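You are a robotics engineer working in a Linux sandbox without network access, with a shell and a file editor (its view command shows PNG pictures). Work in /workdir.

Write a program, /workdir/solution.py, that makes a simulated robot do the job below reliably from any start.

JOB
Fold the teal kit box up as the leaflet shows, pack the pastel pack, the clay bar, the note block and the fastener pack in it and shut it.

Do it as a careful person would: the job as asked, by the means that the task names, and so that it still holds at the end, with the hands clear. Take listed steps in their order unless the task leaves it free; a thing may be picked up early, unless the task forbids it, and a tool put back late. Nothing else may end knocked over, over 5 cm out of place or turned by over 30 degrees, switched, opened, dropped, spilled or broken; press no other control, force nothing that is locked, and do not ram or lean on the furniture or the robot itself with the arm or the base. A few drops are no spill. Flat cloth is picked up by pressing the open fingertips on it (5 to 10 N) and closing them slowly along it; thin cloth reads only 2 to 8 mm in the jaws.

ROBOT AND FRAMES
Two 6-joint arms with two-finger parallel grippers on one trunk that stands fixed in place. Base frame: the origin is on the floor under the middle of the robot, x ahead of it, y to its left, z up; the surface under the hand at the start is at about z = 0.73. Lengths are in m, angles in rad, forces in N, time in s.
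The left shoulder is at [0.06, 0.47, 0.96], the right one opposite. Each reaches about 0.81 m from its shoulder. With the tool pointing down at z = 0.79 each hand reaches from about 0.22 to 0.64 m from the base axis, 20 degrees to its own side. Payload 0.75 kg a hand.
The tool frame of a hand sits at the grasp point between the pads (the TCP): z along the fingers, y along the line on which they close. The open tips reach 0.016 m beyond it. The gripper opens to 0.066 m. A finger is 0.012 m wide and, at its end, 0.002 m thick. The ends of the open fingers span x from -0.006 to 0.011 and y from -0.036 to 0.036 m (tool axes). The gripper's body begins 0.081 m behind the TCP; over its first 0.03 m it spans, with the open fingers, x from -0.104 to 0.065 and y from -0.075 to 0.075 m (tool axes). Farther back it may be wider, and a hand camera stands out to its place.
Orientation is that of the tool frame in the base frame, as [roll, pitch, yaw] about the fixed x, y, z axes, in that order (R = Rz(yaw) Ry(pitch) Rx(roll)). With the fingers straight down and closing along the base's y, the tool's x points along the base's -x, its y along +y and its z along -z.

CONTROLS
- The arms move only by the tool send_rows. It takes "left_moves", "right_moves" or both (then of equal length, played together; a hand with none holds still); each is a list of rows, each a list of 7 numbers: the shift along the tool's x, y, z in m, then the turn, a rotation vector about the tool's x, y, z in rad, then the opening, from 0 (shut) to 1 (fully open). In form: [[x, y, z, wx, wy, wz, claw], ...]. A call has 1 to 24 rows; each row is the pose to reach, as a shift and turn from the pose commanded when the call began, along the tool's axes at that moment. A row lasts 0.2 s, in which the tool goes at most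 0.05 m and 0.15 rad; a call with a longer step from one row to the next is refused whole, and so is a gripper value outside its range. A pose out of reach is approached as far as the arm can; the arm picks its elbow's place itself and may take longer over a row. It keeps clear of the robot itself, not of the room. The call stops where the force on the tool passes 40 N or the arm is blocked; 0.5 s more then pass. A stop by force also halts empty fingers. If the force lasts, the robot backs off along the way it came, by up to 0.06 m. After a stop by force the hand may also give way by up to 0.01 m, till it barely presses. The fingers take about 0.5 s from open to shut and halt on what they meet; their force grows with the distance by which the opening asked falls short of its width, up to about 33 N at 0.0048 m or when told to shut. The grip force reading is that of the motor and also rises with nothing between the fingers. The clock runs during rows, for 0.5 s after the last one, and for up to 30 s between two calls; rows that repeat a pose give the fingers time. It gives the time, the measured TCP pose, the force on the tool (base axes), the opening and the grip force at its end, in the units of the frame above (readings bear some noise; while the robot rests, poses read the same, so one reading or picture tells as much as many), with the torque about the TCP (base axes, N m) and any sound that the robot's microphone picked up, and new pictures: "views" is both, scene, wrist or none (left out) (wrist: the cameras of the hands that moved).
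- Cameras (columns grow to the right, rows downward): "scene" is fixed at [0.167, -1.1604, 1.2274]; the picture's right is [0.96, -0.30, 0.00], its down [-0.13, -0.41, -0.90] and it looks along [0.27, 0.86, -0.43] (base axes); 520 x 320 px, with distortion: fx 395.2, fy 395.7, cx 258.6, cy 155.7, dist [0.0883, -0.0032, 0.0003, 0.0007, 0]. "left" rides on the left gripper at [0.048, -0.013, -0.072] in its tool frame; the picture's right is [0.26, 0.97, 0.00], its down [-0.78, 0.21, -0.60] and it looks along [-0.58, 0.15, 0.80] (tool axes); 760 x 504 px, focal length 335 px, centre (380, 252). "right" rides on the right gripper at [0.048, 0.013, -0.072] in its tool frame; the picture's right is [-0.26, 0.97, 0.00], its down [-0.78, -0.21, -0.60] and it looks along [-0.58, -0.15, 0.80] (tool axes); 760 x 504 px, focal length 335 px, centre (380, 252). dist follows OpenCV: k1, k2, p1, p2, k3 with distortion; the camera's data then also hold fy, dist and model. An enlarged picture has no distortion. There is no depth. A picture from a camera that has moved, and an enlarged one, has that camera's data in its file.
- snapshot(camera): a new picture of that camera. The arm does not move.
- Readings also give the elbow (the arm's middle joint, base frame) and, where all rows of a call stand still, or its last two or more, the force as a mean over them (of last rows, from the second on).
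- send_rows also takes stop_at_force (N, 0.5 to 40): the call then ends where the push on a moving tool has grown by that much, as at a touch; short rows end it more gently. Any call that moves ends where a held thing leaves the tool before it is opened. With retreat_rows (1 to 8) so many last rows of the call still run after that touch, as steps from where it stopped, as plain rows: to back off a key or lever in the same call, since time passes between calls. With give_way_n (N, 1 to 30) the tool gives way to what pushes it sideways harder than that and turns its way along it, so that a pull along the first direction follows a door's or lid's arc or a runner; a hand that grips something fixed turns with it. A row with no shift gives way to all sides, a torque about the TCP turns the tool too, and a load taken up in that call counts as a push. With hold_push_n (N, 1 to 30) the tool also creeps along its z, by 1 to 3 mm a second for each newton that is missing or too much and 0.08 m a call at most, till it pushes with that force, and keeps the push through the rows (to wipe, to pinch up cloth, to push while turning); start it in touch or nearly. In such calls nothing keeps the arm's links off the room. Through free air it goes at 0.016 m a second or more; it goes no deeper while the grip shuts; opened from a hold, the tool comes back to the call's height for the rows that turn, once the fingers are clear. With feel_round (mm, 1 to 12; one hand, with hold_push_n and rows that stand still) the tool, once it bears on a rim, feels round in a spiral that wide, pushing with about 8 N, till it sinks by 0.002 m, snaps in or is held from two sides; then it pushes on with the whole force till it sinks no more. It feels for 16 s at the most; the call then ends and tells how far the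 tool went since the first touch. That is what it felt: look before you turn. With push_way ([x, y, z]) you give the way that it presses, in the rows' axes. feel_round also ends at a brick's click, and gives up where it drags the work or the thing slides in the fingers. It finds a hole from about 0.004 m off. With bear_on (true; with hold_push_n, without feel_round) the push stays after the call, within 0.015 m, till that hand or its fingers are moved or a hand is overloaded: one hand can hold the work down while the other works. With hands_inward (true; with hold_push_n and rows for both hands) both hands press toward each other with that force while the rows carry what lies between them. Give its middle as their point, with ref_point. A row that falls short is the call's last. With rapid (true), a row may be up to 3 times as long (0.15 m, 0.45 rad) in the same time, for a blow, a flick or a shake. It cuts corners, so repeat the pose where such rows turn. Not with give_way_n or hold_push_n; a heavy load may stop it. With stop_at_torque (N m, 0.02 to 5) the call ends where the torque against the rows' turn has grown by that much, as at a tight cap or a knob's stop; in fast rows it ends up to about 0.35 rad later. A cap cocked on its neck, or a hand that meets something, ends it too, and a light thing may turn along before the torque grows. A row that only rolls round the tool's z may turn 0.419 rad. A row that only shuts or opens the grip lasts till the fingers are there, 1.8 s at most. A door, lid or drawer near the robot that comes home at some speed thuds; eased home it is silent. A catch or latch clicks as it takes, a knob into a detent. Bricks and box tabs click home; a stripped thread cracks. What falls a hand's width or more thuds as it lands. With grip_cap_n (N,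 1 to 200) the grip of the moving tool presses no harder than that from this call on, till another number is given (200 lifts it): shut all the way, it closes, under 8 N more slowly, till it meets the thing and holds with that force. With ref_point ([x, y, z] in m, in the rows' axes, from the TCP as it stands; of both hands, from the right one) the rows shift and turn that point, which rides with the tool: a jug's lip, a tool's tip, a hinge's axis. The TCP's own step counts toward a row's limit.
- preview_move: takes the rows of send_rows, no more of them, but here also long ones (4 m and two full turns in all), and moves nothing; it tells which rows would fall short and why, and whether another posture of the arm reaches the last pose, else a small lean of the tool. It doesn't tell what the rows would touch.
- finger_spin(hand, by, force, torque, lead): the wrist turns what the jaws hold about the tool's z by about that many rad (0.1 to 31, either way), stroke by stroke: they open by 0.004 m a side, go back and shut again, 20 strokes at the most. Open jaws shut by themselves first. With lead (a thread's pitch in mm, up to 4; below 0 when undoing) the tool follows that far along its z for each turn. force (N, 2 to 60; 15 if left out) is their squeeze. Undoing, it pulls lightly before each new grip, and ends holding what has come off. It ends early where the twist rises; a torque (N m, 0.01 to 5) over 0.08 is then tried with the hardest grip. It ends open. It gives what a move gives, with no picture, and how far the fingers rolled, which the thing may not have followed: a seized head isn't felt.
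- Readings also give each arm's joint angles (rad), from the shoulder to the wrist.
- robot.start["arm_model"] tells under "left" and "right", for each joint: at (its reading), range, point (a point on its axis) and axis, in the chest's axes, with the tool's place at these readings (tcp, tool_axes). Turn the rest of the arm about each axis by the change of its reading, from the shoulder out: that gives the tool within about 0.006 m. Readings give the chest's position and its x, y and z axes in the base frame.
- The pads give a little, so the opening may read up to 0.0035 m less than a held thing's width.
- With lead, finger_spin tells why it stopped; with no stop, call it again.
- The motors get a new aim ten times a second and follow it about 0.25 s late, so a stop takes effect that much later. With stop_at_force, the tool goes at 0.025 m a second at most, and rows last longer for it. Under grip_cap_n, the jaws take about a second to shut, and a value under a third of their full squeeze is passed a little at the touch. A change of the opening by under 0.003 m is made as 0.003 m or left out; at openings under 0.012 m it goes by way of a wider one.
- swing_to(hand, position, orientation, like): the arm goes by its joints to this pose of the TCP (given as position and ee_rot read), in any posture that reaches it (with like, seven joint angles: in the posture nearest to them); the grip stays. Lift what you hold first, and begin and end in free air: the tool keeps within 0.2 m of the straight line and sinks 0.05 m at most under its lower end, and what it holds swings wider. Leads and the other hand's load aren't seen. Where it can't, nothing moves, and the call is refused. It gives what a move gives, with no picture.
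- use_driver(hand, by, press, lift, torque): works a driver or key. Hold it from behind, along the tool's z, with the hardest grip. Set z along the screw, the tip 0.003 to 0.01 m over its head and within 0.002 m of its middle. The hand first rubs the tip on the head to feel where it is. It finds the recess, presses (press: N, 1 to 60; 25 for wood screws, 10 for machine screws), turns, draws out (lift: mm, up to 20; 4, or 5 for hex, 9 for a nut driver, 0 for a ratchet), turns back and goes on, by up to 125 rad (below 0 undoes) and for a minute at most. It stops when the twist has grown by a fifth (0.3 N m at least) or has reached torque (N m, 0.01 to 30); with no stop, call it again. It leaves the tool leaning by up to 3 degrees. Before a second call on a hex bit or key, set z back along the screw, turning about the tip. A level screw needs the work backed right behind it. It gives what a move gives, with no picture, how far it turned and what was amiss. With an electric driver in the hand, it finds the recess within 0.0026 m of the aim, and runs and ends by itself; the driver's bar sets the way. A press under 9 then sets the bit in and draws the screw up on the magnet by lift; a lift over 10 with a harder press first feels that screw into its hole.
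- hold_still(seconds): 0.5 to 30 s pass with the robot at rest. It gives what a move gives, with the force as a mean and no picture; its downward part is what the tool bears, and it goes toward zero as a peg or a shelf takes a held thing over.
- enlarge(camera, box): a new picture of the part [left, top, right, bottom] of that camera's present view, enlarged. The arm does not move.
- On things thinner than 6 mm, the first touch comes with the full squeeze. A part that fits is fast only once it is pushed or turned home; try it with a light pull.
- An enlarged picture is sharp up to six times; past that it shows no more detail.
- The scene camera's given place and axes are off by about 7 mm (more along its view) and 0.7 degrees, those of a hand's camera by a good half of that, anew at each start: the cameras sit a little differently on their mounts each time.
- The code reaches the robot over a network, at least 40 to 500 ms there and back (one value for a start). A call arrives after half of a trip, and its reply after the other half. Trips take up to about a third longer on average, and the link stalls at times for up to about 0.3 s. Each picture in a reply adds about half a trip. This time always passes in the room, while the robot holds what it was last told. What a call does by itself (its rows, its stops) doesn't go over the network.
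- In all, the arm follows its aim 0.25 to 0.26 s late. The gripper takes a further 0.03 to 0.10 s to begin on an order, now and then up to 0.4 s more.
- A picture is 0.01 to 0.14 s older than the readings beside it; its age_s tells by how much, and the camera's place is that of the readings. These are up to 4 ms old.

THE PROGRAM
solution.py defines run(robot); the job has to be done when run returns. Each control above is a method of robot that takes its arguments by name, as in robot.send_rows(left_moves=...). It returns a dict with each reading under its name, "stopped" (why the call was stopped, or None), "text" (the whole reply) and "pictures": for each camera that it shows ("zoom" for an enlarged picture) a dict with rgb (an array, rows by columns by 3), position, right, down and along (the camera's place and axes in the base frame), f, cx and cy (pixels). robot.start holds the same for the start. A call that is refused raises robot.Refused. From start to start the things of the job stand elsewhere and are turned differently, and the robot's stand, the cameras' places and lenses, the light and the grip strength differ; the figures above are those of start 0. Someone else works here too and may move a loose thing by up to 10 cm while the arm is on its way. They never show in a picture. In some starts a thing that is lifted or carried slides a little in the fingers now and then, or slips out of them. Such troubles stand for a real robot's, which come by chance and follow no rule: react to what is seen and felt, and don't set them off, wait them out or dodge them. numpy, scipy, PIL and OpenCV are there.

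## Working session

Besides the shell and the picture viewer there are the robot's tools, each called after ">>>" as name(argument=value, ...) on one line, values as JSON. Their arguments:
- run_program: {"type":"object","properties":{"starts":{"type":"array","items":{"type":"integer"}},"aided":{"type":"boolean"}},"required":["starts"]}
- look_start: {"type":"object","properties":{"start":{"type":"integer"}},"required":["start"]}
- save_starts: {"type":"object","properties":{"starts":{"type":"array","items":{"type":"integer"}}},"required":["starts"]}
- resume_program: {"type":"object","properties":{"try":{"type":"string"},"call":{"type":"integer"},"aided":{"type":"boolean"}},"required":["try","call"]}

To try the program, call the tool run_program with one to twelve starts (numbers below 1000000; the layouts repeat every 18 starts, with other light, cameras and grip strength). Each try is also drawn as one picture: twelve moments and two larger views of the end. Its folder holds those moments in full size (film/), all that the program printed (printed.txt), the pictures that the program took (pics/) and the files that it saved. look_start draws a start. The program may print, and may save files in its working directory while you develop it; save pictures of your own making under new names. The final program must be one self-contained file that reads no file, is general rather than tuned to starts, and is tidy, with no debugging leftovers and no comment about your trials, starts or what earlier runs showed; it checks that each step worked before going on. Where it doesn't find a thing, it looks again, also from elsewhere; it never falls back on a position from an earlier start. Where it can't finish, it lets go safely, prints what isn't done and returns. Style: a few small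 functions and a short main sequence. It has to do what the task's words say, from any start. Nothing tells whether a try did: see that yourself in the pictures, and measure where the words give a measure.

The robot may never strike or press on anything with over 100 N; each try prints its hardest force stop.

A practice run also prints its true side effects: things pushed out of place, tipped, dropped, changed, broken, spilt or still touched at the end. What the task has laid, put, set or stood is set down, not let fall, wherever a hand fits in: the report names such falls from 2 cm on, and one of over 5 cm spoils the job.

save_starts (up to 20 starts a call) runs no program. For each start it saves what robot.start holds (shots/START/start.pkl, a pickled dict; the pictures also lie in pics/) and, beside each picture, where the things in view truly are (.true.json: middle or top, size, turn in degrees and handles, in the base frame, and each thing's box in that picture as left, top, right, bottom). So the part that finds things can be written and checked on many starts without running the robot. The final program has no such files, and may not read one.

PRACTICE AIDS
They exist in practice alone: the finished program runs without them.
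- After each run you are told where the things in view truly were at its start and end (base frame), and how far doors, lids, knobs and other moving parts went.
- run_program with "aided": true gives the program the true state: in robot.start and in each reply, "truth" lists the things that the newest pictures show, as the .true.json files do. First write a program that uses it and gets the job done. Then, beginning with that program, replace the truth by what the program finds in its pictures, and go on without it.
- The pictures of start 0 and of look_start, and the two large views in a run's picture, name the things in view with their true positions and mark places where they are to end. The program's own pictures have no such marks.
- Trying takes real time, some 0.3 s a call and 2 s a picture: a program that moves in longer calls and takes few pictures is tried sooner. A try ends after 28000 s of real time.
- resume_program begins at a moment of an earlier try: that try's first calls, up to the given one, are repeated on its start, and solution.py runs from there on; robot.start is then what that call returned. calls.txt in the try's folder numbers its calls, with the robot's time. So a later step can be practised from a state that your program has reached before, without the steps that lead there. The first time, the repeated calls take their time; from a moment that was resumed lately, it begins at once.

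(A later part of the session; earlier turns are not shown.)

```bash
cd /workdir; ls; wc -l src/*.py dev/*.py
```

```text
__pycache__
build.sh
dev
geo.py
m.png
m1.png
pics
runs
shots
solution.py
src
start0
  257 src/10_core.py
   96 src/20_box.py
  183 src/30_vision.py
   38 src/40_survey.py
   80 src/45_track.py
    2 dev/an1.py
    8 dev/an10.py
   17 dev/an11.py
   35 dev/an2.py
   34 dev/an3.py
   25 dev/an4.py
   44 dev/an5.py
   21 dev/an6.py
   26 dev/an7.py
   36 dev/an8.py
   10 dev/an9.py
   66 dev/debug.py
   18 dev/e1.py
   19 dev/e10.py
   13 dev/e11.py
   28 dev/e12.py
   19 dev/e2.py
   16 dev/e3.py
   22 dev/e4.py
   22 dev/e5.py
    8 dev/e6.py
    8 dev/e7.py
   18 dev/e8.py
   26 dev/e9.py
    6 dev/h.py
   35 dev/kin.py
    9 dev/lib.py
   69 dev/lib0.py
  113 dev/model.py
   14 dev/mont.py
   12 dev/top.py
   16 dev/top2.py
   14 dev/vis.py
 1483 total
```

```bash
cd /workdir; cat src/10_core.py src/20_box.py
```

```text
"""Folds the kit box, packs the four goods and shuts it. Lengths are in mm, fold angles in degrees."""
from collections import namedtuple

import cv2
import numpy as np
from scipy.spatial.transform import Rotation


class Failed(Exception):
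    """A step could not be finished."""


# ---------------------------------------------------------------- geometry

def vec(*v):
    return np.array(v, float)


def unit(v):
    return np.asarray(v, float) / np.linalg.norm(v)


def rotv(v):
    return cv2.Rodrigues(np.asarray(v, float))[0]


def logr(R):
    return Rotation.from_matrix(R).as_rotvec()


def turn(axis, rad):
    c, s = np.cos(rad), np.sin(rad)
    return np.array(([[1, 0, 0], [0, c, -s], [0, s, c]], [[c, 0, s], [0, 1, 0], [-s, 0, c]],
                     [[c, -s, 0], [s, c, 0], [0, 0, 1]])[axis])


def Rx(deg):
    return turn(0, np.radians(deg))


def Ry(deg):
    return turn(1, np.radians(deg))


def Rz(deg):
    return turn(2, np.radians(deg))


def cos(deg):
    return np.cos(np.radians(deg))


def sin(deg):
    return np.sin(np.radians(deg))


def gauss_newton(residual, x, sigma, mean, scale, steps=5):
    """Robust least squares with a Gaussian prior; gives the estimate, its covariance and the residuals."""
    x = np.array(x, float)
    for _ in range(steps):
        r = residual(x)
        J = np.array([(residual(x + e * 0.02) - r) / 0.02 for e in np.eye(len(x))]).T
        w = 0.25 / (1 + (r / scale) ** 2) / max(1, scale)
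        H = J.T @ (J * w[:, None]) + np.diag(sigma ** -2.0)
        x = x - np.linalg.solve(H, J.T @ (w * r) + (x - mean) / sigma ** 2)
    return x, np.linalg.inv(H), residual(x)


# ---------------------------------------------------------------- arms

# The point between the fingertips' ends, the tool's axes, the opening and the downward push (N).
Pose = namedtuple("Pose", "p R gap push", defaults=(0,))
OPEN = 66.0
TIP = vec(3.4, 0, 15.8)                  # the fingertips' end, from the TCP
DOWN = np.diag([-1.0, 1.0, -1.0])
LINKS = np.array([(0, 0, 0), (60, 0, 300), (200, 0, 0), (100, 0, 0), (100, 0, 0), (99.8, 0, 0)])
FLANGE = np.array([[0, 0, 1.0], [0, 1, 0], [-1, 0, 0]])
LOW = vec(-3.0, -1.75, 0.3, -2.9, -1.75, -2.9)
HIGH = vec(3.0, 1.2, 3.05, 2.9, 2.15, 2.9)
STIFFNESS = vec(400, 600, 600, 110, 260, 60)


class Arm:
    """Kinematics of one arm. Joint values are those of the motors; `offset` turns them into true angles."""

    def __init__(self, name, reading):
        self.name, self.side = name, 1 if name == "left" else -1
        self.shoulder = vec(60, 470 * self.side, 960)
        self.offset, self.mount = np.zeros(6), np.zeros(6)
        self.read(reading)
        self.gap = self.width
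        self.adopt_reading()
        self.sent = self.tcp(self.q + 0.87 * self.friction(self.q)[1])

    def read(self, reading):
        self.reading = (1000 * vec(*reading[self.name + "_position"]),
                        Rotation.from_euler("xyz", reading[self.name + "_ee_rot"]).as_matrix())
        q = vec(*reading[self.name + "_joint angles"])[[0, 1, 3, 4, 5, 6]]
        q *= (-self.side, 1, 1, -self.side, 1, -self.side)
        self.q = self.refine(self.reading[0] + self.reading[1] @ TIP, self.reading[1], q)
        self.width = 1000 * reading[self.name + "_gripper_width"]
        self.force, self.grip = vec(*reading[self.name + "_ft_force"]), reading[self.name + "_gripper_force"]

    def adopt_reading(self):
        """Takes the measured pose for the commanded one, as the robot does after a stop."""
        self.sent, self.goal = self.reading, self.q.copy()
        self.lean, self.trim, self.push = np.zeros(6), np.zeros(6), 0

    def chain(self, q):
        p, R, points, axes = self.shoulder, np.eye(3), [], []
        for axis, angle, link in zip((2, 1, 1, 0, 1, 0), q - vec(0, 0, np.pi / 2, 0, 0, 0), LINKS):
            points.append(p)
            axes.append(R[:, axis])
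            R = R @ turn(axis, angle)
            p = p + R @ link
        R = R @ FLANGE
        return p + R @ TIP, R, np.array(points), np.array(axes)

    def refine(self, p, R, q):
        for _ in range(12):
            p0, R0, points, axes = self.chain(q)
            e = np.r_[(p - p0) / 300, logr(R @ R0.T)]
            if np.abs(e).max() < 1e-5:
                break
            J = np.vstack([np.cross(axes, p0 - points).T / 300, axes.T])
            d = np.linalg.solve(J.T @ J + 1e-4 * np.eye(6), J.T @ e)
            q = q + d * min(1, 0.3 / np.abs(d).max())
        return q

    def tip(self, q):
        """True pose of the fingertips at these motor angles."""
        return self.chain(q + self.offset / 1000)[:2]

    @property
    def pose(self):
        return Pose(*self.tip(self.goal), self.gap, self.push)

    def solve(self, p, R, near=None):
        """Motor angles for a true pose, or None out of reach. `near` picks the wrist's posture."""
        w = p - R @ (TIP + vec(0, 0, 199.8)) - self.shoulder
        upper, span = np.hypot(60, 300), np.linalg.norm(w)
        if span > upper + 299:
            return None
        rise = np.arcsin(w[2] / span) + np.arccos((upper ** 2 + span ** 2 - 300 ** 2) / (2 * upper * span))
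        pitch = np.pi - np.arccos((upper ** 2 + 300 ** 2 - span ** 2) / (600 * upper)) - rise
        waist, shoulder = np.arctan2(w[1], w[0]), np.arctan2(300, 60) - rise
        M = (turn(2, waist) @ turn(1, pitch)).T @ R @ FLANGE.T
        options = [vec(waist, shoulder, pitch + np.pi / 2 - shoulder, np.arctan2(s * M[1, 0], -s * M[2, 0]),
                       s * np.arccos(np.clip(M[0, 0], -1, 1)), np.arctan2(s * M[0, 1], s * M[0, 2]))
                   - self.offset / 1000 for s in (1, -1)]
        q = options[0] if near is None else min(options, key=lambda o: abs(o[3] - near[3]))
        return q if (q > LOW).all() and (q < HIGH).all() else None

    def friction(self, q):
        """Half width of the band in which each joint comes to rest, and the lead that makes up for its sag."""
        tip, _, points, axes = self.chain(q)
        weight = sum(share * np.cross(axes, p - points)[:, 2] * (np.arange(6) <= last) for share, p, last in
                     ((0.5, points[2], 1), (0.35, points[4], 2), (0.15, tip, 4))) / 1000
        return ((vec(4.8, 4, 5, 2.7, 2.5, 6) + 24 * np.abs(weight)) / 1000, vec(0, 60, 62, 320, 140, 0) * weight / 1000)

    def command(self, q):
        """Makes q the goal; gives the TCP pose to command so that the tip gets there and bears down with `push`."""
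        step = q - self.goal
        self.lean = np.clip(self.lean + step / 0.0015, -1, 1)
        self.trim *= np.exp(-np.abs(step[:3]).sum() / 0.6)
        self.goal = q
        band, sag = self.friction(q)
        tip, _, points, axes = self.chain(q)
        strain = -self.push * np.cross(axes, tip - points)[:, 2] / 1000 / STIFFNESS
        return self.tcp(q + self.lean * band + sag + strain + self.trim)

    def tcp(self, q):
        p, R = self.chain(q)[:2]
        return p - R @ TIP, R


class Hands:
    """Moves the two arms along paths given in the base frame."""

    def __init__(self, robot):
        self.robot = robot
        self.left, self.right = Arm("left", robot.start), Arm("right", robot.start)
        self.heard = ""

    def play(self, paths, **options):
        """paths: arm -> list of (motor angles, opening, push), a row each. Gives False if the robot stopped short."""
        count = max(map(len, paths.values()))
        for first in range(0, count, 24):
            moves = {}
            for arm, path in paths.items():
                (p0, R0), rows = arm.sent, []
                for i in range(first, min(first + 24, count)):
                    q, arm.gap, arm.push = path[min(i, len(path) - 1)]
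                    p, R = arm.sent = arm.command(q)
                    rows.append([*(R0.T @ (p - p0) / 1000), *logr(R0.T @ R), np.clip(arm.gap / OPEN, 0, 1)])
                moves[arm.name + "_moves"] = np.array(rows).tolist()
            reply = self.robot.send_rows(**moves, **options)
            self.heard += reply["text"]
            for arm in (self.left, self.right):
                arm.read(reply)
            short = [arm for arm in paths if reply["stopped"] or arm.name + " hand out of reach" in reply["text"]]
            for arm in short:
                arm.adopt_reading()
            if short:
                return False
        return True

    @staticmethod
    def straight(arm, poses, speed):
        """Rows along straight lines through the poses, at `speed` mm a row."""
        q, path = arm.goal, []
        here = arm.pose
        for pose in poses:
            w = logr(here.R.T @ pose.R)
            count = int(np.ceil(max(np.linalg.norm(pose.p - here.p) / speed, np.linalg.norm(w) / min(0.125, speed / 70), 0.1)))
            for f in np.arange(1, count + 1) / count:
                q = arm.solve(here.p + f * (pose.p - here.p), here.R @ rotv(f * w), q)
                if q is None:
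                    raise Failed(f"the {arm.name} hand cannot reach {np.round(pose.p)}")
                path.append((q, here.gap + f * (pose.gap - here.gap), here.push + f * (pose.push - here.push)))
            here = pose
        return path

    @staticmethod
    def by_joints(arm, pose):
        """Rows that take the joints evenly to a pose."""
        q = arm.solve(pose.p, pose.R)
        if q is None:
            raise Failed(f"the {arm.name} hand cannot reach {np.round(pose.p)}")
        fine = [arm.goal + f * (q - arm.goal) for f in np.linspace(0, 1, 13)]
        tips = [arm.tip(a) for a in fine]
        most = max(max(np.linalg.norm(b[0] - a[0]) / 32, np.linalg.norm(logr(a[1].T @ b[1])) / 0.11)
                   for a, b in zip(tips, tips[1:]))
        count = int(12 * most) + 1
        return [(arm.goal + (q - arm.goal) * (i + 1) / count, pose.gap, 0) for i in range(count)]

    def line(self, arm, *poses, speed=20, **options):
        return self.play({arm: self.straight(arm, poses, speed)}, **options)

    def swing(self, arm, pose):
        return self.play({arm: self.by_joints(arm, pose)})

    def stay(self, arm, gap=None, rows=2, **options):
        return self.play({arm: [(arm.goal, arm.gap if gap is None else gap, arm.push)] * rows}, **options)

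    def settle(self, arm, within=1.2):
        """Corrects what friction has left between the goal and the reading, in free air."""
        for _ in range(3):
            error = arm.goal - arm.q
            if np.linalg.norm(arm.tip(arm.goal)[0] - arm.tip(arm.q)[0]) < within:
                break
            band = arm.friction(arm.goal)[0]
            wrong = np.abs(error) > vec(0.7, 0.7, 1, 3, 2, 5) / 1000
            lean = np.where(wrong, np.sign(error), arm.lean)
            arm.trim += np.where(lean == arm.lean, error * wrong, -0.25 * lean * band)
            arm.lean = lean
            self.stay(arm)


# ---------------------------------------------------------------- the box

CARD = 3.0


def _across(half):
    return half + [(u, -v) for u, v in half[::-1]]


def _panels():
    """name: (parent, a point of the crease, its axis, outline) on the flat blank; x runs to the lid, y to the left."""
    panels = {
        "floor": (None, None, None, _across([(-66.5, 81.5), (66.5, 81.5)])),
        "front": ("floor", (-66.5, 0), (0, 1), _across([(-109.6, 83), (-66.5, 83)])),
        "top": ("front", (-109.6, 0), (0, 1), _across([(-116.3, 78.5), (-109.6, 78.5)])),
        "inner": ("top", (-116.3, 0), (0, 1), _across([(-157, 76.7), (-116.3, 78.5)])),
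        "back": ("floor", (66.5, 0), (0, -1), _across([(66.5, 83), (109.6, 83)])),
        "lid": ("back", (109.6, 0), (0, -1), _across([(109.6, 78), (232.3, 78)])),
        "flap": ("lid", (232.3, 0), (0, -1), _across([(232.3, 72.7), (266.6, 61)])),
    }
    for s in (1, -1):
        for name, parent, point, axis, outline in (
            ("side", "floor", (0, 81.5), (s, 0), [(-64.5, 81.5), (-64.5, 124.6), (63.2, 124.6), (63.2, 81.5)]),
            ("front ear", ("side", s), (-63.2, 0), (0, 1),
             [(-117.4, 83.6), (-117.4, 112.6), (-98.5, 122.4), (-63.2, 122.4), (-63.2, 83.6)]),
            ("back ear", ("side", s), (63.2, 0), (0, -1), [(63.2, 85), (63.2, 122.7), (93, 122.7), (112, 113), (112, 85)]),
            ("wing", "lid", (0, 77.1), (s, 0),
             [(114.7, 77.1), (117, 86.5), (125.7, 96.3), (138, 104.8), (154, 112.7), (211.8, 112.7), (225.7, 77.1)]),
        ):
            panels[name, s] = (parent, (point[0], point[1] * s), axis, [(u, v * s) for u, v in outline])
    return panels


def _rim_samples():
    """Points along every panel's outline: panel number, place and direction on the blank."""
    rows = []
    for k, (_, _, _, outline) in enumerate(PANELS.values()):
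        for a, b in zip(np.array(outline, float), np.roll(outline, -1, 0)):
            length = np.linalg.norm(b - a)
            count = int((length - 3) / 4 + 0.5)
            rows += [[k, *(a + (b - a) * (1.5 + (i + 0.5) / count * (length - 3)) / length), *unit(b - a)]
                     for i in range(count)]
    return np.array(rows)


PANELS = _panels()
RIM = _rim_samples()


class Box:
    """Where the box stands (the middle of its floor, on the table) and how far each crease is folded."""

    def __init__(self, x, y, yaw, z=730.0, folds=None):
        self.x, self.y, self.yaw, self.z = x, y, yaw, z
        self.folds = dict(folds or {})

    @property
    def R(self):
        return Rz(self.yaw)

    @property
    def origin(self):
        return vec(self.x, self.y, self.z)

    def folded(self, folds):
        return Box(self.x, self.y, self.yaw, self.z, {**self.folds, **folds})

    def pose(self, p, R, gap, push=0):
        """A pose of the fingertips, from the box's frame into the base frame."""
        return Pose(self.origin + self.R @ np.asarray(p, float), self.R @ R, gap, push)

    def local(self, p):
        return self.R.T @ (p - self.origin)

    def frames(self):
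        """name -> (R, t), which take a point of the flat blank's middle plane into the base frame."""
        frames = {"floor": (self.R, self.origin + vec(0, 0, CARD / 2))}
        for name, (parent, point, axis, _) in PANELS.items():
            if parent:
                R, c = rotv(np.radians(self.folds.get(name, 0)) * vec(*axis, 0)), vec(*point, 0)
                Rp, tp = frames[parent]
                frames[name] = (Rp @ R, tp + Rp @ (c - R @ c))
        return frames

    def place(self, panel, points):
        """Points of the blank, each on the panel of the given number, in the base frame."""
        frames = self.frames()
        R, t = (np.array([frames[name][i] for name in PANELS]) for i in (0, 1))
        return np.einsum("nij,nj->ni", R[panel], points) + t[panel]

    def solids(self):
        """The corners of each panel's two faces."""
        return [np.array([(u, v, z) for z in (-CARD / 2, CARD / 2) for u, v in PANELS[name][3]]) @ R.T + t
                for name, (R, t) in self.frames().items()]
```

```bash
cd /workdir; cat src/30_vision.py src/40_survey.py src/45_track.py
```

```text
# ---------------------------------------------------------------- pictures

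Camera = namedtuple("Camera", "t R f centre")
MOUNTS = {s: (vec(48.3, -12.8 * s, -72.4), Rotation.from_matrix(
    [[0.256 * s, -0.7756, -0.577], [0.9667, 0.2055 * s, 0.1526 * s], [0, -0.5969, 0.8023]]).as_matrix()) for s in (1, -1)}


def project(cam, points):
    q = (points - cam.t) @ cam.R
    return q[..., :2] / np.maximum(q[..., 2:], 1e-3) * cam.f + cam.centre


def onto_level(cam, pixels, z):
    rays = np.c_[(pixels - cam.centre) / cam.f, np.ones(len(pixels))] @ cam.R.T
    return cam.t + rays * ((z - cam.t[2]) / np.minimum(rays[:, 2:], -1e-3))


def sample(image, pixels, how=cv2.INTER_LINEAR):
    q = (pixels - 0.5).astype(np.float32).reshape(len(pixels), -1, 2)
    return cv2.remap(image, q[..., 0], q[..., 1], how)


def draw(cam, shape, solids):
    """The mask that these convex solids cover."""
    mask = np.zeros(shape[:2], np.uint8)
    for corners in solids:
        depth = (corners - cam.t) @ cam.R[:, 2] - 10
        near, far = depth < 0, depth >= 0
        if far.any():
            f = (depth[far, None] / (depth[far, None] - depth[None, near]))[..., None]
            cut = corners[far, None] * (1 - f) + corners[None, near] * f
            pixels = project(cam, np.vstack([corners[far], cut.reshape(-1, 3)]))
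            cv2.fillConvexPoly(mask, cv2.convexHull(np.round((pixels - 0.5) * 8).astype(np.int32)), 1, shift=3)
    return mask


def tealness(rgb):
    cold = (rgb[..., 1] + rgb[..., 2]) / 2
    return (cold - rgb[..., 0]) / (cold + rgb[..., 0] + 8)


class View:
    """One picture of a hand's camera, with the arm's readings at that moment."""

    def __init__(self, hands, arm):
        picture = hands.robot.snapshot(camera=arm.name)["pictures"][arm.name]
        self.arm, self.q, self.width = arm, arm.q, arm.width
        self.rgb = cv2.GaussianBlur(picture["rgb"].astype(np.float32), (0, 0), 0.8)
        self.f, self.centre = picture["f"], vec(picture["cx"], picture["cy"])

    def mounted(self, mount):
        """The camera in the frame of the TCP."""
        t, R = MOUNTS[self.arm.side]
        return Camera(t + mount[:3], rotv(mount[3:] / 1000) @ R, self.f, self.centre)

    def camera(self, offset=None, mount=None):
        cam = self.mounted(self.arm.mount if mount is None else mount)
        p, R = self.arm.chain(self.q + (self.arm.offset if offset is None else offset) / 1000)[:2]
        return cam._replace(t=p + R @ (cam.t - TIP), R=R @ cam.R)


def nudged(cam, x):
    return cam._replace(t=cam.t + x[:3], R=rotv(x[3:6] / 1000) @ cam.R)


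def steepest(level, allowed, reach):
    """For profiles sampled every half pixel from -reach-5 to reach+5: where the best allowed rise is, or nan."""
    i = np.arange(10, level.shape[1] - 10)
    at = i / 2 - reach - 5
    before, rise, after = (level[:, i + d + 1] - level[:, i + d - 1] for d in (-1, 0, 1))
    score = np.where(allowed(i) & (rise >= before) & (rise >= after), rise / (level[:, i + 6] + 1), 0)
    best = (np.arange(len(level)), (score * np.exp(-0.5 * (at / reach) ** 2)).argmax(1))
    fine = 0.25 * (before - after)[best] / np.minimum((before - 2 * rise + after)[best], -1e-6)
    return np.where(score[best] > 0.05, at[best[1]] + fine, np.nan)


def profiles(image, pixels, normals, reach):
    return sample(image, pixels[:, None] + normals[:, None] * np.arange(-reach - 5, reach + 5.1, 0.5)[:, None])


def across(cam, points, directions):
    """Pixels of the points, and unit normals there to lines in these directions."""
    pixels = project(cam, points)
    d = project(cam, points + 0.1 * directions) - pixels
    return pixels, d[:, ::-1] * (1, -1) / (np.linalg.norm(d, axis=1)[:, None] + 1e-9)


def finger_edges(width):
    """Points, directions and sides of the fingers' outline as the hand's camera sees it, in the frame of the TCP."""
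    rows = []
    for s in (1, -1):
        y = width / 2 + 0.14
        rows += [(8.27 + 0.206 * d, s * (y + 2.3 + 0.425 * d), 15.6 - d, 0.206, 0.425 * s, -1, s) for d in np.linspace(2, 26, 14)]
        rows += [(x, s * y, 15.6, 1, 0, 0, s) for x in np.linspace(0, 6.8, 8)]
        rows += [(-1.5 - 0.347 * d, s * (y + 0.094 * d), 15.6 - d, -0.347, 0.094 * s, -1, s) for d in np.linspace(2, 50, 18)]
    rows = np.array(rows)
    return rows[:, :3], rows[:, 3:6], rows[:, 6]


def match_fingers(views, mount, reach):
    """Finds the open fingers' outline in the mean of the views; gives the residuals as a function of the mount."""
    view, bright = views[0], np.mean([v.rgb.max(2) for v in views], 0)
    points, directions, side = finger_edges(view.width)
    cam = view.mounted(mount)
    pixels, normals = across(cam, points, directions)
    inside = project(cam, np.c_[side * 0 + 4, side * (view.width / 2 + 2), side * 0])
    normals *= np.sign(np.sum((pixels - inside) * normals, 1))[:, None]
    level = profiles(bright, pixels, normals, reach)
    shift = steepest(level, lambda i: level[:, i + 5] > 1.5 * level[:, i - 5] + 8, reach)
    ok = np.isfinite(shift)
    target = np.sum(pixels * normals, 1)[ok] + shift[ok]
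    return lambda m: np.sum(project(view.mounted(m), points[ok]) * normals[ok], 1) - target


def outline(cam, shape, box):
    """The box's outer edge in a picture: panel numbers, points on the blank and outward normals in the picture."""
    panel, flat = RIM[:, 0].astype(int), np.c_[RIM[:, 1:3], np.zeros(len(RIM))]
    middle = box.place(panel, flat)
    pixels, normals = across(cam, middle, box.place(panel, flat + np.c_[RIM[:, 3:], flat[:, 2]]) - middle)
    upper = np.sign(np.sum((project(cam, box.place(panel, flat + (0, 0, 1))) - pixels) * normals, 1))
    mask, found = draw(cam, shape, box.solids()), []
    for s in (1, -1):
        points = np.c_[flat[:, :2], s * upper * CARD / 2]
        pixels = project(cam, box.place(panel, points))
        covered = sample(mask, pixels[:, None] + s * normals[:, None] * vec(-2, 2, 4, 6)[:, None], cv2.INTER_NEAREST)
        ok = ((covered == (1, 0, 0, 0)).all(1) & ((middle - cam.t) @ cam.R[:, 2] > 25)
              & (pixels > 8).all(1) & (pixels < vec(shape[1], shape[0]) - 8).all(1))
        found.append((panel[ok], points[ok], s * normals[ok]))
    return [np.concatenate(part) for part in zip(*found)]


def match_box(view, cam, box, reach):
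    """Finds the edge between teal card and lighter ground; gives the residuals as a function of camera and box."""
    panel, points, normals = outline(cam, view.rgb.shape, box)
    if not len(panel):
        return lambda c, b: np.zeros(0)
    pixels = project(cam, box.place(panel, points))
    colours = profiles(view.rgb, pixels, normals, reach)
    red, teal = colours[..., 0], tealness(colours)
    shift = steepest(red, lambda i: ((np.maximum(teal[:, i - 6], teal[:, i - 10]) > 0.17) & (teal[:, i + 6] < 0.12)
                                     & (red[:, i + 4] > 1.6 * red[:, i - 4]) & (red[:, i + 6] > 45)), reach)
    ok = np.isfinite(shift)
    target = np.sum(pixels * normals, 1)[ok] + shift[ok]
    return lambda c, b: np.sum(project(c, b.place(panel[ok], points[ok])) * normals[ok], 1) - target


def register(view, box):
    """Matches one view of the flat blank, with the camera's pose free; None if it does not fit."""
    start, x = view.camera(), np.zeros(6)
    for reach in (40, 30, 20, 12, 6, 3):
        match = match_box(view, nudged(start, x), box, reach)
        x, _, r = gauss_newton(lambda y: match(nudged(start, y), box), x, vec(12, 12, 8, 50, 50, 50), 0, reach / 4, 4)
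    return match if (np.abs(r) < 1).sum() > max(50, 0.6 * len(r)) else None


def calibrate(hands, views, box):
    """Fits joint offsets, camera mounts and the blank's place to the views; gives the blank."""
    arms = (hands.left, hands.right)
    fingers = {}
    for arm in arms:
        own = [v for v in views if v.arm is arm]
        for reach in (25, 14, 8, 4, 3):
            fingers[arm] = match_fingers(own, arm.mount, reach)
            arm.mount = gauss_newton(fingers[arm], arm.mount, vec(3, 3, 3, 5, 5, 5), 0, reach / 4)[0]
    matches = [(v, m) for v in views if (m := register(v, box))]
    if min(sum(v.arm is arm for v, _ in matches) for arm in arms) < 3:
        raise Failed("the blank is not seen well enough")

    def residual(x):
        part = {arm: x[4 + 12 * i:16 + 12 * i] for i, arm in enumerate(arms)}
        return np.concatenate([m(v.camera(*np.split(part[v.arm], 2)), Box(*x[:4])) for v, m in matches]
                              + [3 * fingers[arm](part[arm][6:]) for arm in arms])

    mean = np.r_[box.x, box.y, box.yaw, box.z, np.zeros(24)]
    sigma = np.r_[20, 20, 5, 3, np.tile([15, 10, 10, 40, 40, 40, 3, 3, 3, 5, 5, 5], 2)]
    x = mean + np.r_[np.zeros(10), hands.left.mount, np.zeros(6), hands.right.mount]
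    for scale in (20, 4, 1.5):
        x, _, r = gauss_newton(residual, x, sigma, mean, scale, 2)
    hands.left.offset, hands.left.mount, hands.right.offset, hands.right.mount = np.split(x[4:], 4)
    DEBUG("calibrated", len(matches), len(views), np.median(np.abs(r)), x.round(1))
    return Box(*x[:4])


# ---------------------------------------------------------------- finding the blank

def axes(toward, lean, camera):
    """Tool axes: the wrist leans by `lean` to the heading `toward`, the camera's side faces the heading `camera`."""
    return Rz(toward) @ Ry(lean) @ Rz(camera - toward - 180) @ DOWN


def looking_at(point, R, distance):
    """The pose with these axes from which the camera sees the point past the open fingers."""
    return Pose(point - R @ (unit((-0.3, 0, 0.95)) * distance + vec(48, 0, -72) - TIP), R, OPEN)


def park(hands, arm):
    hands.swing(arm, Pose(vec(290, 370 * arm.side, 1040), axes(0, 0, 180), OPEN))


def survey(hands, box):
    """Takes views of the blank from many postures of both arms, and calibrates on them."""
    views = []
    looks = {hands.right: ((0, 15, 180, 290), (-90, 20, 120, 250), (-90, 25, -110, 230), (180, 10, -150, 200),
                           (90, 15, 170, 220), (-150, 30, 150, 230), (0, 25, -140, 260)),
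             hands.left: ((90, 25, 180, 290), (60, 35, 110, 250), (110, 35, -150, 230), (130, 35, 150, 210),
                          (90, 45, 90, 230), (45, 35, 170, 250), (100, 30, 60, 280))}
    for arm, other in ((hands.right, hands.left), (hands.left, hands.right)):
        park(hands, other)
        for toward, lean, camera, distance in looks[arm]:
            for toward_arm in range(0, 200, 20):
                target = box.origin + box.R @ vec(30, 0, 0) + vec(0, toward_arm * arm.side, 0)
                pose = looking_at(target, axes(toward, lean, camera), distance)
                q = arm.solve(pose.p, pose.R)
                if q is not None and q[2] > 0.55:
                    hands.swing(arm, pose)
                    hands.stay(arm)
                    views.append(View(hands, arm))
                    break
    return calibrate(hands, views, box)


# ---------------------------------------------------------------- following the box

def card_map(view):
    """At a quarter of the size: +1 on teal card, -1 on light ground, 0 where something dark hides both."""
    rgb = cv2.resize(view.rgb, None, fx=0.25, fy=0.25, interpolation=cv2.INTER_AREA)
    teal = tealness(rgb)
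    card = (teal > 0.2) & (np.abs(rgb[..., 1] - rgb[..., 2]) < 0.25 * rgb.max(2))
    return card.astype(float) - (~card & (rgb.max(2) > 70))


def overlap(maps, box):
    solids = box.solids()
    return sum(np.sum(draw(cam, card.shape, solids) * card) for cam, card in maps)


def search(views, box, loose):
    """Coarse place of the box and angles of the loose creases (name: range), by the area that it covers."""
    maps = [(c._replace(f=c.f / 4, centre=c.centre / 4), card_map(v)) for v in views for c in [v.camera()]]
    for step in (32, 16, 8, 4, 2):
        while True:
            moved = [Box(box.x + x, box.y + y, box.yaw + turned / 2, box.z, box.folds)
                     for x, y, turned in step * np.vstack([np.zeros(3), np.eye(3), -np.eye(3)])]
            best = int(np.argmax([overlap(maps, b) for b in moved]))
            box = moved[best]
            if best == 0:
                break
        for name, (low, high) in loose.items() if step in (8, 2) else ():
            now = box.folds.get(name, 0)
            box = max((box.folded({name: a}) for a in [now, *np.arange(low, high + 1, 6)]),
                      key=lambda b: overlap(maps, b) - 0.15 * abs(b.folds[name] - now))
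    return box


def fit(views, box, loose):
    """Fits the box's place and its creases to the views' edges; gives the box and how sure each angle is."""
    box = search(views, box, loose)
    names = [name for name in PANELS if name in loose or box.folds.get(name, 0)]
    cams = [v.camera() for v in views]

    def unpack(x):
        return (Box(x[0], x[1], x[2], box.z, dict(zip(names, x[3:]))),
                [nudged(cam, y) for cam, y in zip(cams, x[3 + len(names):].reshape(-1, 6))])

    x = mean = np.r_[box.x, box.y, box.yaw, [box.folds.get(name, 0) for name in names], np.zeros(6 * len(views))]
    sigma = np.r_[10, 10, 5, [12 if name in loose else 3 for name in names], np.tile([0.5] * 3 + [2] * 3, len(views))]
    for reach in (12, 6, 3):
        guess, seen_from = unpack(x)
        matches = [match_box(v, cam, guess, reach) for v, cam in zip(views, seen_from)]

        def residual(y):
            b, c = unpack(y)
            return np.concatenate([match(cam, b) for match, cam in zip(matches, c)])

        x, covariance, r = gauss_newton(residual, x, sigma, mean, reach / 4, 2)
    found = unpack(x)[0]
    found.doubt = dict(zip(names, np.sqrt(np.diag(covariance))[3:]))
    found.support = int((np.abs(r) < 1).sum())
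    DEBUG_FIT(views, box, loose, found, r)
    return found


def view_from(hands, arm, point, heading, slant=35, distance=300):
    """A view of the point from this heading, `slant` off the vertical."""
    for lean in (slant - 26, slant - 34, slant - 42):
        R = axes(heading, lean, heading)
        pose = Pose(point + Rz(heading) @ Ry(slant) @ vec(0, 0, distance) - R @ (MOUNTS[arm.side][0] - TIP), R, OPEN)
        q = arm.solve(pose.p, pose.R)
        if q is not None and q[2] > 0.45:
            break
    hands.swing(arm, pose)
    hands.stay(arm)
    return View(hands, arm)


def observe(hands, box, loose={}, centre=(0, 0, 0), headings=(-130, 155)):
    """Looks at the box with the right hand and gives it as it stands now."""
    point = box.origin + box.R @ vec(*centre)
    return fit([view_from(hands, hands.right, point, heading) for heading in headings], box, loose)
```

```bash
cd /workdir; cat dev/debug.py dev/h.py build.sh dev/e12.py dev/e9.py dev/lib.py; ls runs runs/020_start7 start0/pics
```

```text
# ---- development only
import pickle, base64, time, re, zlib
np.set_printoptions(precision=1,suppress=True,linewidth=200)
def DEBUG(*a): print(*[round(float(x),2) if isinstance(x,(float,np.floating)) else x for x in a])
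class Spy:
    def __init__(s,robot,n=0):
        s._r=robot; s.start=robot.start; s.Refused=robot.Refused; s.n=n; s.truth={}; s.last=robot.start; s._note(robot.start)
    def _note(s,r):
        for t in r.get('truth') or []: s.truth[t['name'].replace('teal kit box ','')]=dict(t,n=s.n)
        for l in r['text'].split('\n'):
            if not re.match(r'(clock|left_|right_|chest|left joints|right joints|stops so far|every row|taken)',l) and l.strip() and 'times; it has' not in l: print('   !',s.n,l[:200])
    def __getattr__(s,k):
        def f(**kw):
            r=getattr(s._r,k)(**kw); s.n+=1; s._note(r)
            if 'clock' in r: s.last=r
            return r
        return f
def short(n): return ''.join(w[0] for w in n.split()).upper() if n not in('lid','lid flap','front wall','back wall','wall top','inner wall') else n.split()[-1] if n in('lid flap','wall top') else n.split()[0]
def rep(H,box,tag,cam=None):
    S=H.robot
    if cam: S.snapshot(camera=cam)
    t=S.truth.get('teal kit box'); o=f"[{S.n}] {tag}: "
    o+=' '.join(f"{short(k)}={v['now']:.0f}"+('?' if v['n']<S.n else '') for k,v in sorted(S.truth.items()) if 'now' in v and abs(v['now'])>1)
    if t: o+=' box(%.0f %.0f %.0f y%.0f t%.0f)'%(*(np.array(t['centre'])*1000-box.origin),t['yaw']+90-box.yaw,t['tilt'])
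    for a in (H.left,H.right):
        p=a.tip(a.q)[0]; e=box.R.T@(p-a.tip(a.goal)[0]); p=box.local(p)
        if p[2]<110: o+=' |%s %.0f %.0f %.1f e %.1f %.1f %.1f F %.0f %.0f %.0f w%.1f g%.0f'%(a.name[0],*p,*e,*(box.R.T@a.force),a.width,getattr(a,'grip',0))
    print(o)
def checkpoint(name,H,**st):
    r=H.robot; H.robot=None; H.heard=''
    open(f'ck_{name}.pkl','wb').write(pickle.dumps((r.n,H.left.__dict__,H.right.__dict__,{k:(v.__dict__ if isinstance(v,Box) else v) for k,v in st.items()}))); H.robot=r
    print('checkpoint',name,'at call',r.n)
def restore(robot):
    n,l,r,st=pickle.loads(base64.b64decode(CK)); H=Hands(Spy(robot,n)); H.left.__dict__.update(l); H.right.__dict__.update(r); FITS[0]=0
    b=Box(0,0,0); b.__dict__.update(st['box']); st['box']=b
    return H,st
def true_box(S):
    t=S.truth['teal kit box']; return Box(t['centre'][0]*1000,t['centre'][1]*1000,t['yaw']+90)
def shot(H,box,arm,name):
    v=View(H,arm); im=np.ascontiguousarray(v.rgb.astype(np.uint8)); cam=v.camera()
    for c in box.solids():
        if ((c-cam.t)@cam.R[:,2]).min()>5: cv2.polylines(im,[np.round((project(cam,c[len(c)//2:])-.5)*8).astype(np.int32)],True,(255,60,60),1,cv2.LINE_AA,shift=3)
    cv2.imwrite(name+'.png',im[...,::-1]); return v
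def zoom(H,box,p=(0,0,20),half=110):
    c=H.robot.start['pictures'].get('scene') if H.robot.start.get('pictures') and 'scene' in H.robot.start['pictures'] else None
    if c is None:
        if not hasattr(H,'_sc'): H._sc=H.robot.snapshot(camera='scene')['pictures']['scene']
        c=H._sc
    q=((box.origin+box.R@vec(*p))/1000-c['position'])@np.array([c['right'],c['down'],c['along']]).T
    x,y=q[:2]/q[2]*c['f']+(c['cx'],c['cy']); w=half/1000/q[2]*c['f']
    H.robot.enlarge(camera='scene',box=[int(max(0,x-w*1.6)),int(max(0,y-w)),int(min(520,x+w*1.6)),int(min(320,y+w))])
FITS=[0]
def overlay(v,box):
    im=np.ascontiguousarray(v.rgb.astype(np.uint8)); cam=v.camera()
    for c in box.solids():
        if ((c-cam.t)@cam.R[:,2]).min()>5: cv2.polylines(im,[np.round((project(cam,(c[len(c)//2:]+c[:len(c)//2])/2)-.5)*8).astype(np.int32)],True,(255,60,60),1,cv2.LINE_AA,shift=3)
    return im
def pname(k): return k if isinstance(k,str) else short(('left ' if k[1]>0 else 'right ')+k[0].replace('wing','lid wing'))
def DEBUG_FIT(views,box,loose,found,r):
    FITS[0]+=1; n=FITS[0]
    print(f'  fit{n}: {found.x:.1f} {found.y:.1f} {found.yaw:.1f}',' '.join(f'{pname(k)}={a:.0f}~{found.doubt[k]:.0f}' for k,a in found.folds.items() if k in loose or abs(a)>2),f'n={found.support}/{len(r)}')
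    if globals().get('OFFLINE'): return
    cv2.imwrite(f'fit{n:02d}.jpg',np.hstack([overlay(v,found) for v in views])[...,::-1])
    pickle.dump(([(cv2.imencode('.png',v.rgb.round().astype(np.uint8))[1],tuple(v.camera())) for v in views],box.__dict__,loose),open(f'fit{n:02d}.pkl','wb'))
def shifted(pose,d): return pose._replace(p=pose.p+d)
def now(H,k): return H.robot.truth[k]['now']
def straddle(box,a,toward,lean,camera,gap,push=0):
    R=axes(toward,-lean,camera); y=R[:,1]*np.sign(R[:,1]@(Rz(toward)@vec(1,0,0)))
    return box.pose(vec(*a)+y*gap/2,R,gap,push)
def shut(path): return [(q,0,p) for q,g,p in path]
#!/bin/bash
# usage: build.sh experiment.py [checkpoint.pkl]
cd /workdir; cat src/*.py dev/debug.py dev/h.py > solution.py
if [ -n "$2" ]; then echo "CK='$(base64 -w0 $2)'" >> solution.py; fi
cat $1 >> solution.py; python3 -m py_compile solution.py
def stroke(H,box,s,d,th0,phi,steps=False):
    Rr=H.right
    A=lambda z,lean,gap,push=0: straddle(box,(0,s*(81.5-d),z),90*s,lean,180,gap,push)
    g=min(66,d+43*cos(th0)+8); l0=-2.3 if th0<5 else 0
    H.swing(Rr,A(60,l0,g)); H.line(Rr,A(8,l0,g)); H.settle(Rr)
    H.line(Rr,A(2,l0,g,1),speed=3); rep(H,box,'touch')
    H.stay(Rr,0,6,grip_cap_n=8); rep(H,box,'closed')
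    w=Rr.width; h=43*sin(th0)
    def gap(lean):
        f=lean-l0; b=d*cos(f); c=d*d+2*d*h*sin(f)+h*h-43**2
        return w+(b+np.sqrt(b*b-c))-(d+43*cos(th0))
    H.play({Rr:shut(H.straight(Rr,[A(2,l0,w,10)],5))})
    if steps:
        for l in np.arange(10,phi+1,10):
            H.play({Rr:shut(H.straight(Rr,[A(2,l,gap(l),10)],10))}); rep(H,box,f'lean {l} gap {gap(l):.1f}')
        H.line(Rr,A(3,phi,Rr.width+5),A(12,phi,Rr.width+8),speed=5)
    else:
        H.play({Rr:[(q,0 if p>9.9 else g,p) for q,g,p in H.straight(Rr,[A(2,phi/2,gap(phi/2),10),A(2,phi,gap(phi),10),A(2,phi,gap(phi),10),A(3,phi,gap(phi)+5),A(12,phi,gap(phi)+8)],10)]})
    H.line(Rr,A(70,phi/2,60)); rep(H,box,'released')
def run(robot):
    H,st=restore(robot); box=st['box']; L,Rr=H.left,H.right
    for s in (-1,1):
        k=('side',s)
        stroke(H,box,s,10,0,33)
        box=observe(H,box,{k:(0,90)}); rep(H,box,'seen')
        stroke(H,box,s,16,box.folds[k],40,True)
        box=observe(H,box,{k:(0,120)}); rep(H,box,'seen')
    checkpoint('side',H,box=box)
def go(H,arm,poses,speed,gap=None,**o):
    path=H.straight(arm,poses,speed)
    return H.play({arm:[(q,g if gap is None else gap) for q,g in path]},**o)
def run(robot):
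    H,st=restore(robot); box=st['box']; L,Rr=H.left,H.right
    A=lambda z,lean,gap: straddle(box,(0,-77,z),-90,lean,180,gap)
    H.swing(Rr,A(60,-3,54)); H.line(Rr,A(8,-3,54)); H.settle(Rr); rep(H,box,'above','scene')
    H.line(Rr,A(-0.5,-2.5,54),speed=2); rep(H,box,'pressed')
    H.play({Rr:[(Rr.goal,0)]*6},grip_cap_n=7); rep(H,box,'closed'); print('grip',H.robot.last['right_gripper_force'])
    w=Rr.width
    go(H,Rr,[A(-5,-2.5,w)],3,0)
    go(H,Rr,[A(-6,l,w-1) for l in (10,25,45)],6,0); rep(H,box,'lean 45'); print('grip',H.robot.last['right_gripper_force'])
    shot(H,box,Rr,'c')
    H.line(Rr,A(6,45,w),A(8,45,60),speed=5); rep(H,box,'open')
    H.line(Rr,A(40,30,66),A(60,0,66),speed=10); rep(H,box,'released','right')
    if H.robot.truth['right side']['now']<10: return
    def P(th,gap,r=22): return box.pose((0,-81.5-r*cos(th),1.5+r*sin(th)),axes(-90,90-th,180),gap)
    H.line(Rr,P(50,40,60),P(50,40),speed=10); H.settle(Rr); rep(H,box,'straddled')
    for th0,th,wait in ((50,70,0),(50,90,0),(70,90,20),(70,112,0),(90,125,0),(100,70,0)):
        H.line(Rr,P(th0,30),speed=8)
        H.play({Rr:[(Rr.goal,0)]*5},grip_cap_n=12)
        go(H,Rr,[P(t,0) for t in np.linspace(th0,th,4)[1:]],8,0)
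        if wait: H.robot.hold_still(seconds=wait)
        rep(H,box,f'at {th}')
        H.line(Rr,P(th+(-12 if th>th0 else 12),30),speed=5); rep(H,box,'   rest')
    checkpoint('side',H,box=box)
import glob
for _f in sorted(glob.glob('/workdir/src/*.py'))+['/workdir/dev/debug.py']: exec(compile(open(_f).read(),_f,'exec'))
class Fake:
    def __init__(s,start): s.start=pickle.load(open(f'/workdir/shots/{start}/start.pkl','rb'))
def layout(s):
    import json
    t={}
    for c in ('scene','left','right'): t.update({x['name']:x for x in json.load(open(f'/workdir/shots/{s}/pics/000_{c}.true.json'))['things']})
    b=t['teal kit box']; return Box(b['centre'][0]*1000,b['centre'][1]*1000,b['yaw']+90),t
runs:
002_start8
003_start12
004_start12
005_start10
006_start10
007_start12
008_start14
008_start7
009_start12
010_start12
010_start7
011_start7
012_start7
013_start7
014_start7
015_start7
016_start7
017_start7
018_start21
018_start7
019_start7
020_start7

runs/020_start7:
calls.txt
ck_side.pkl
film
film.png
fit01.jpg
fit01.pkl
fit02.jpg
fit02.pkl
fit03.jpg
fit03.pkl
fit04.jpg
fit04.pkl
pics
printed.txt
solution.py

start0/pics:
000_left.json
000_left.png
000_right.json
000_right.png
000_scene.json
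000_scene.png
```

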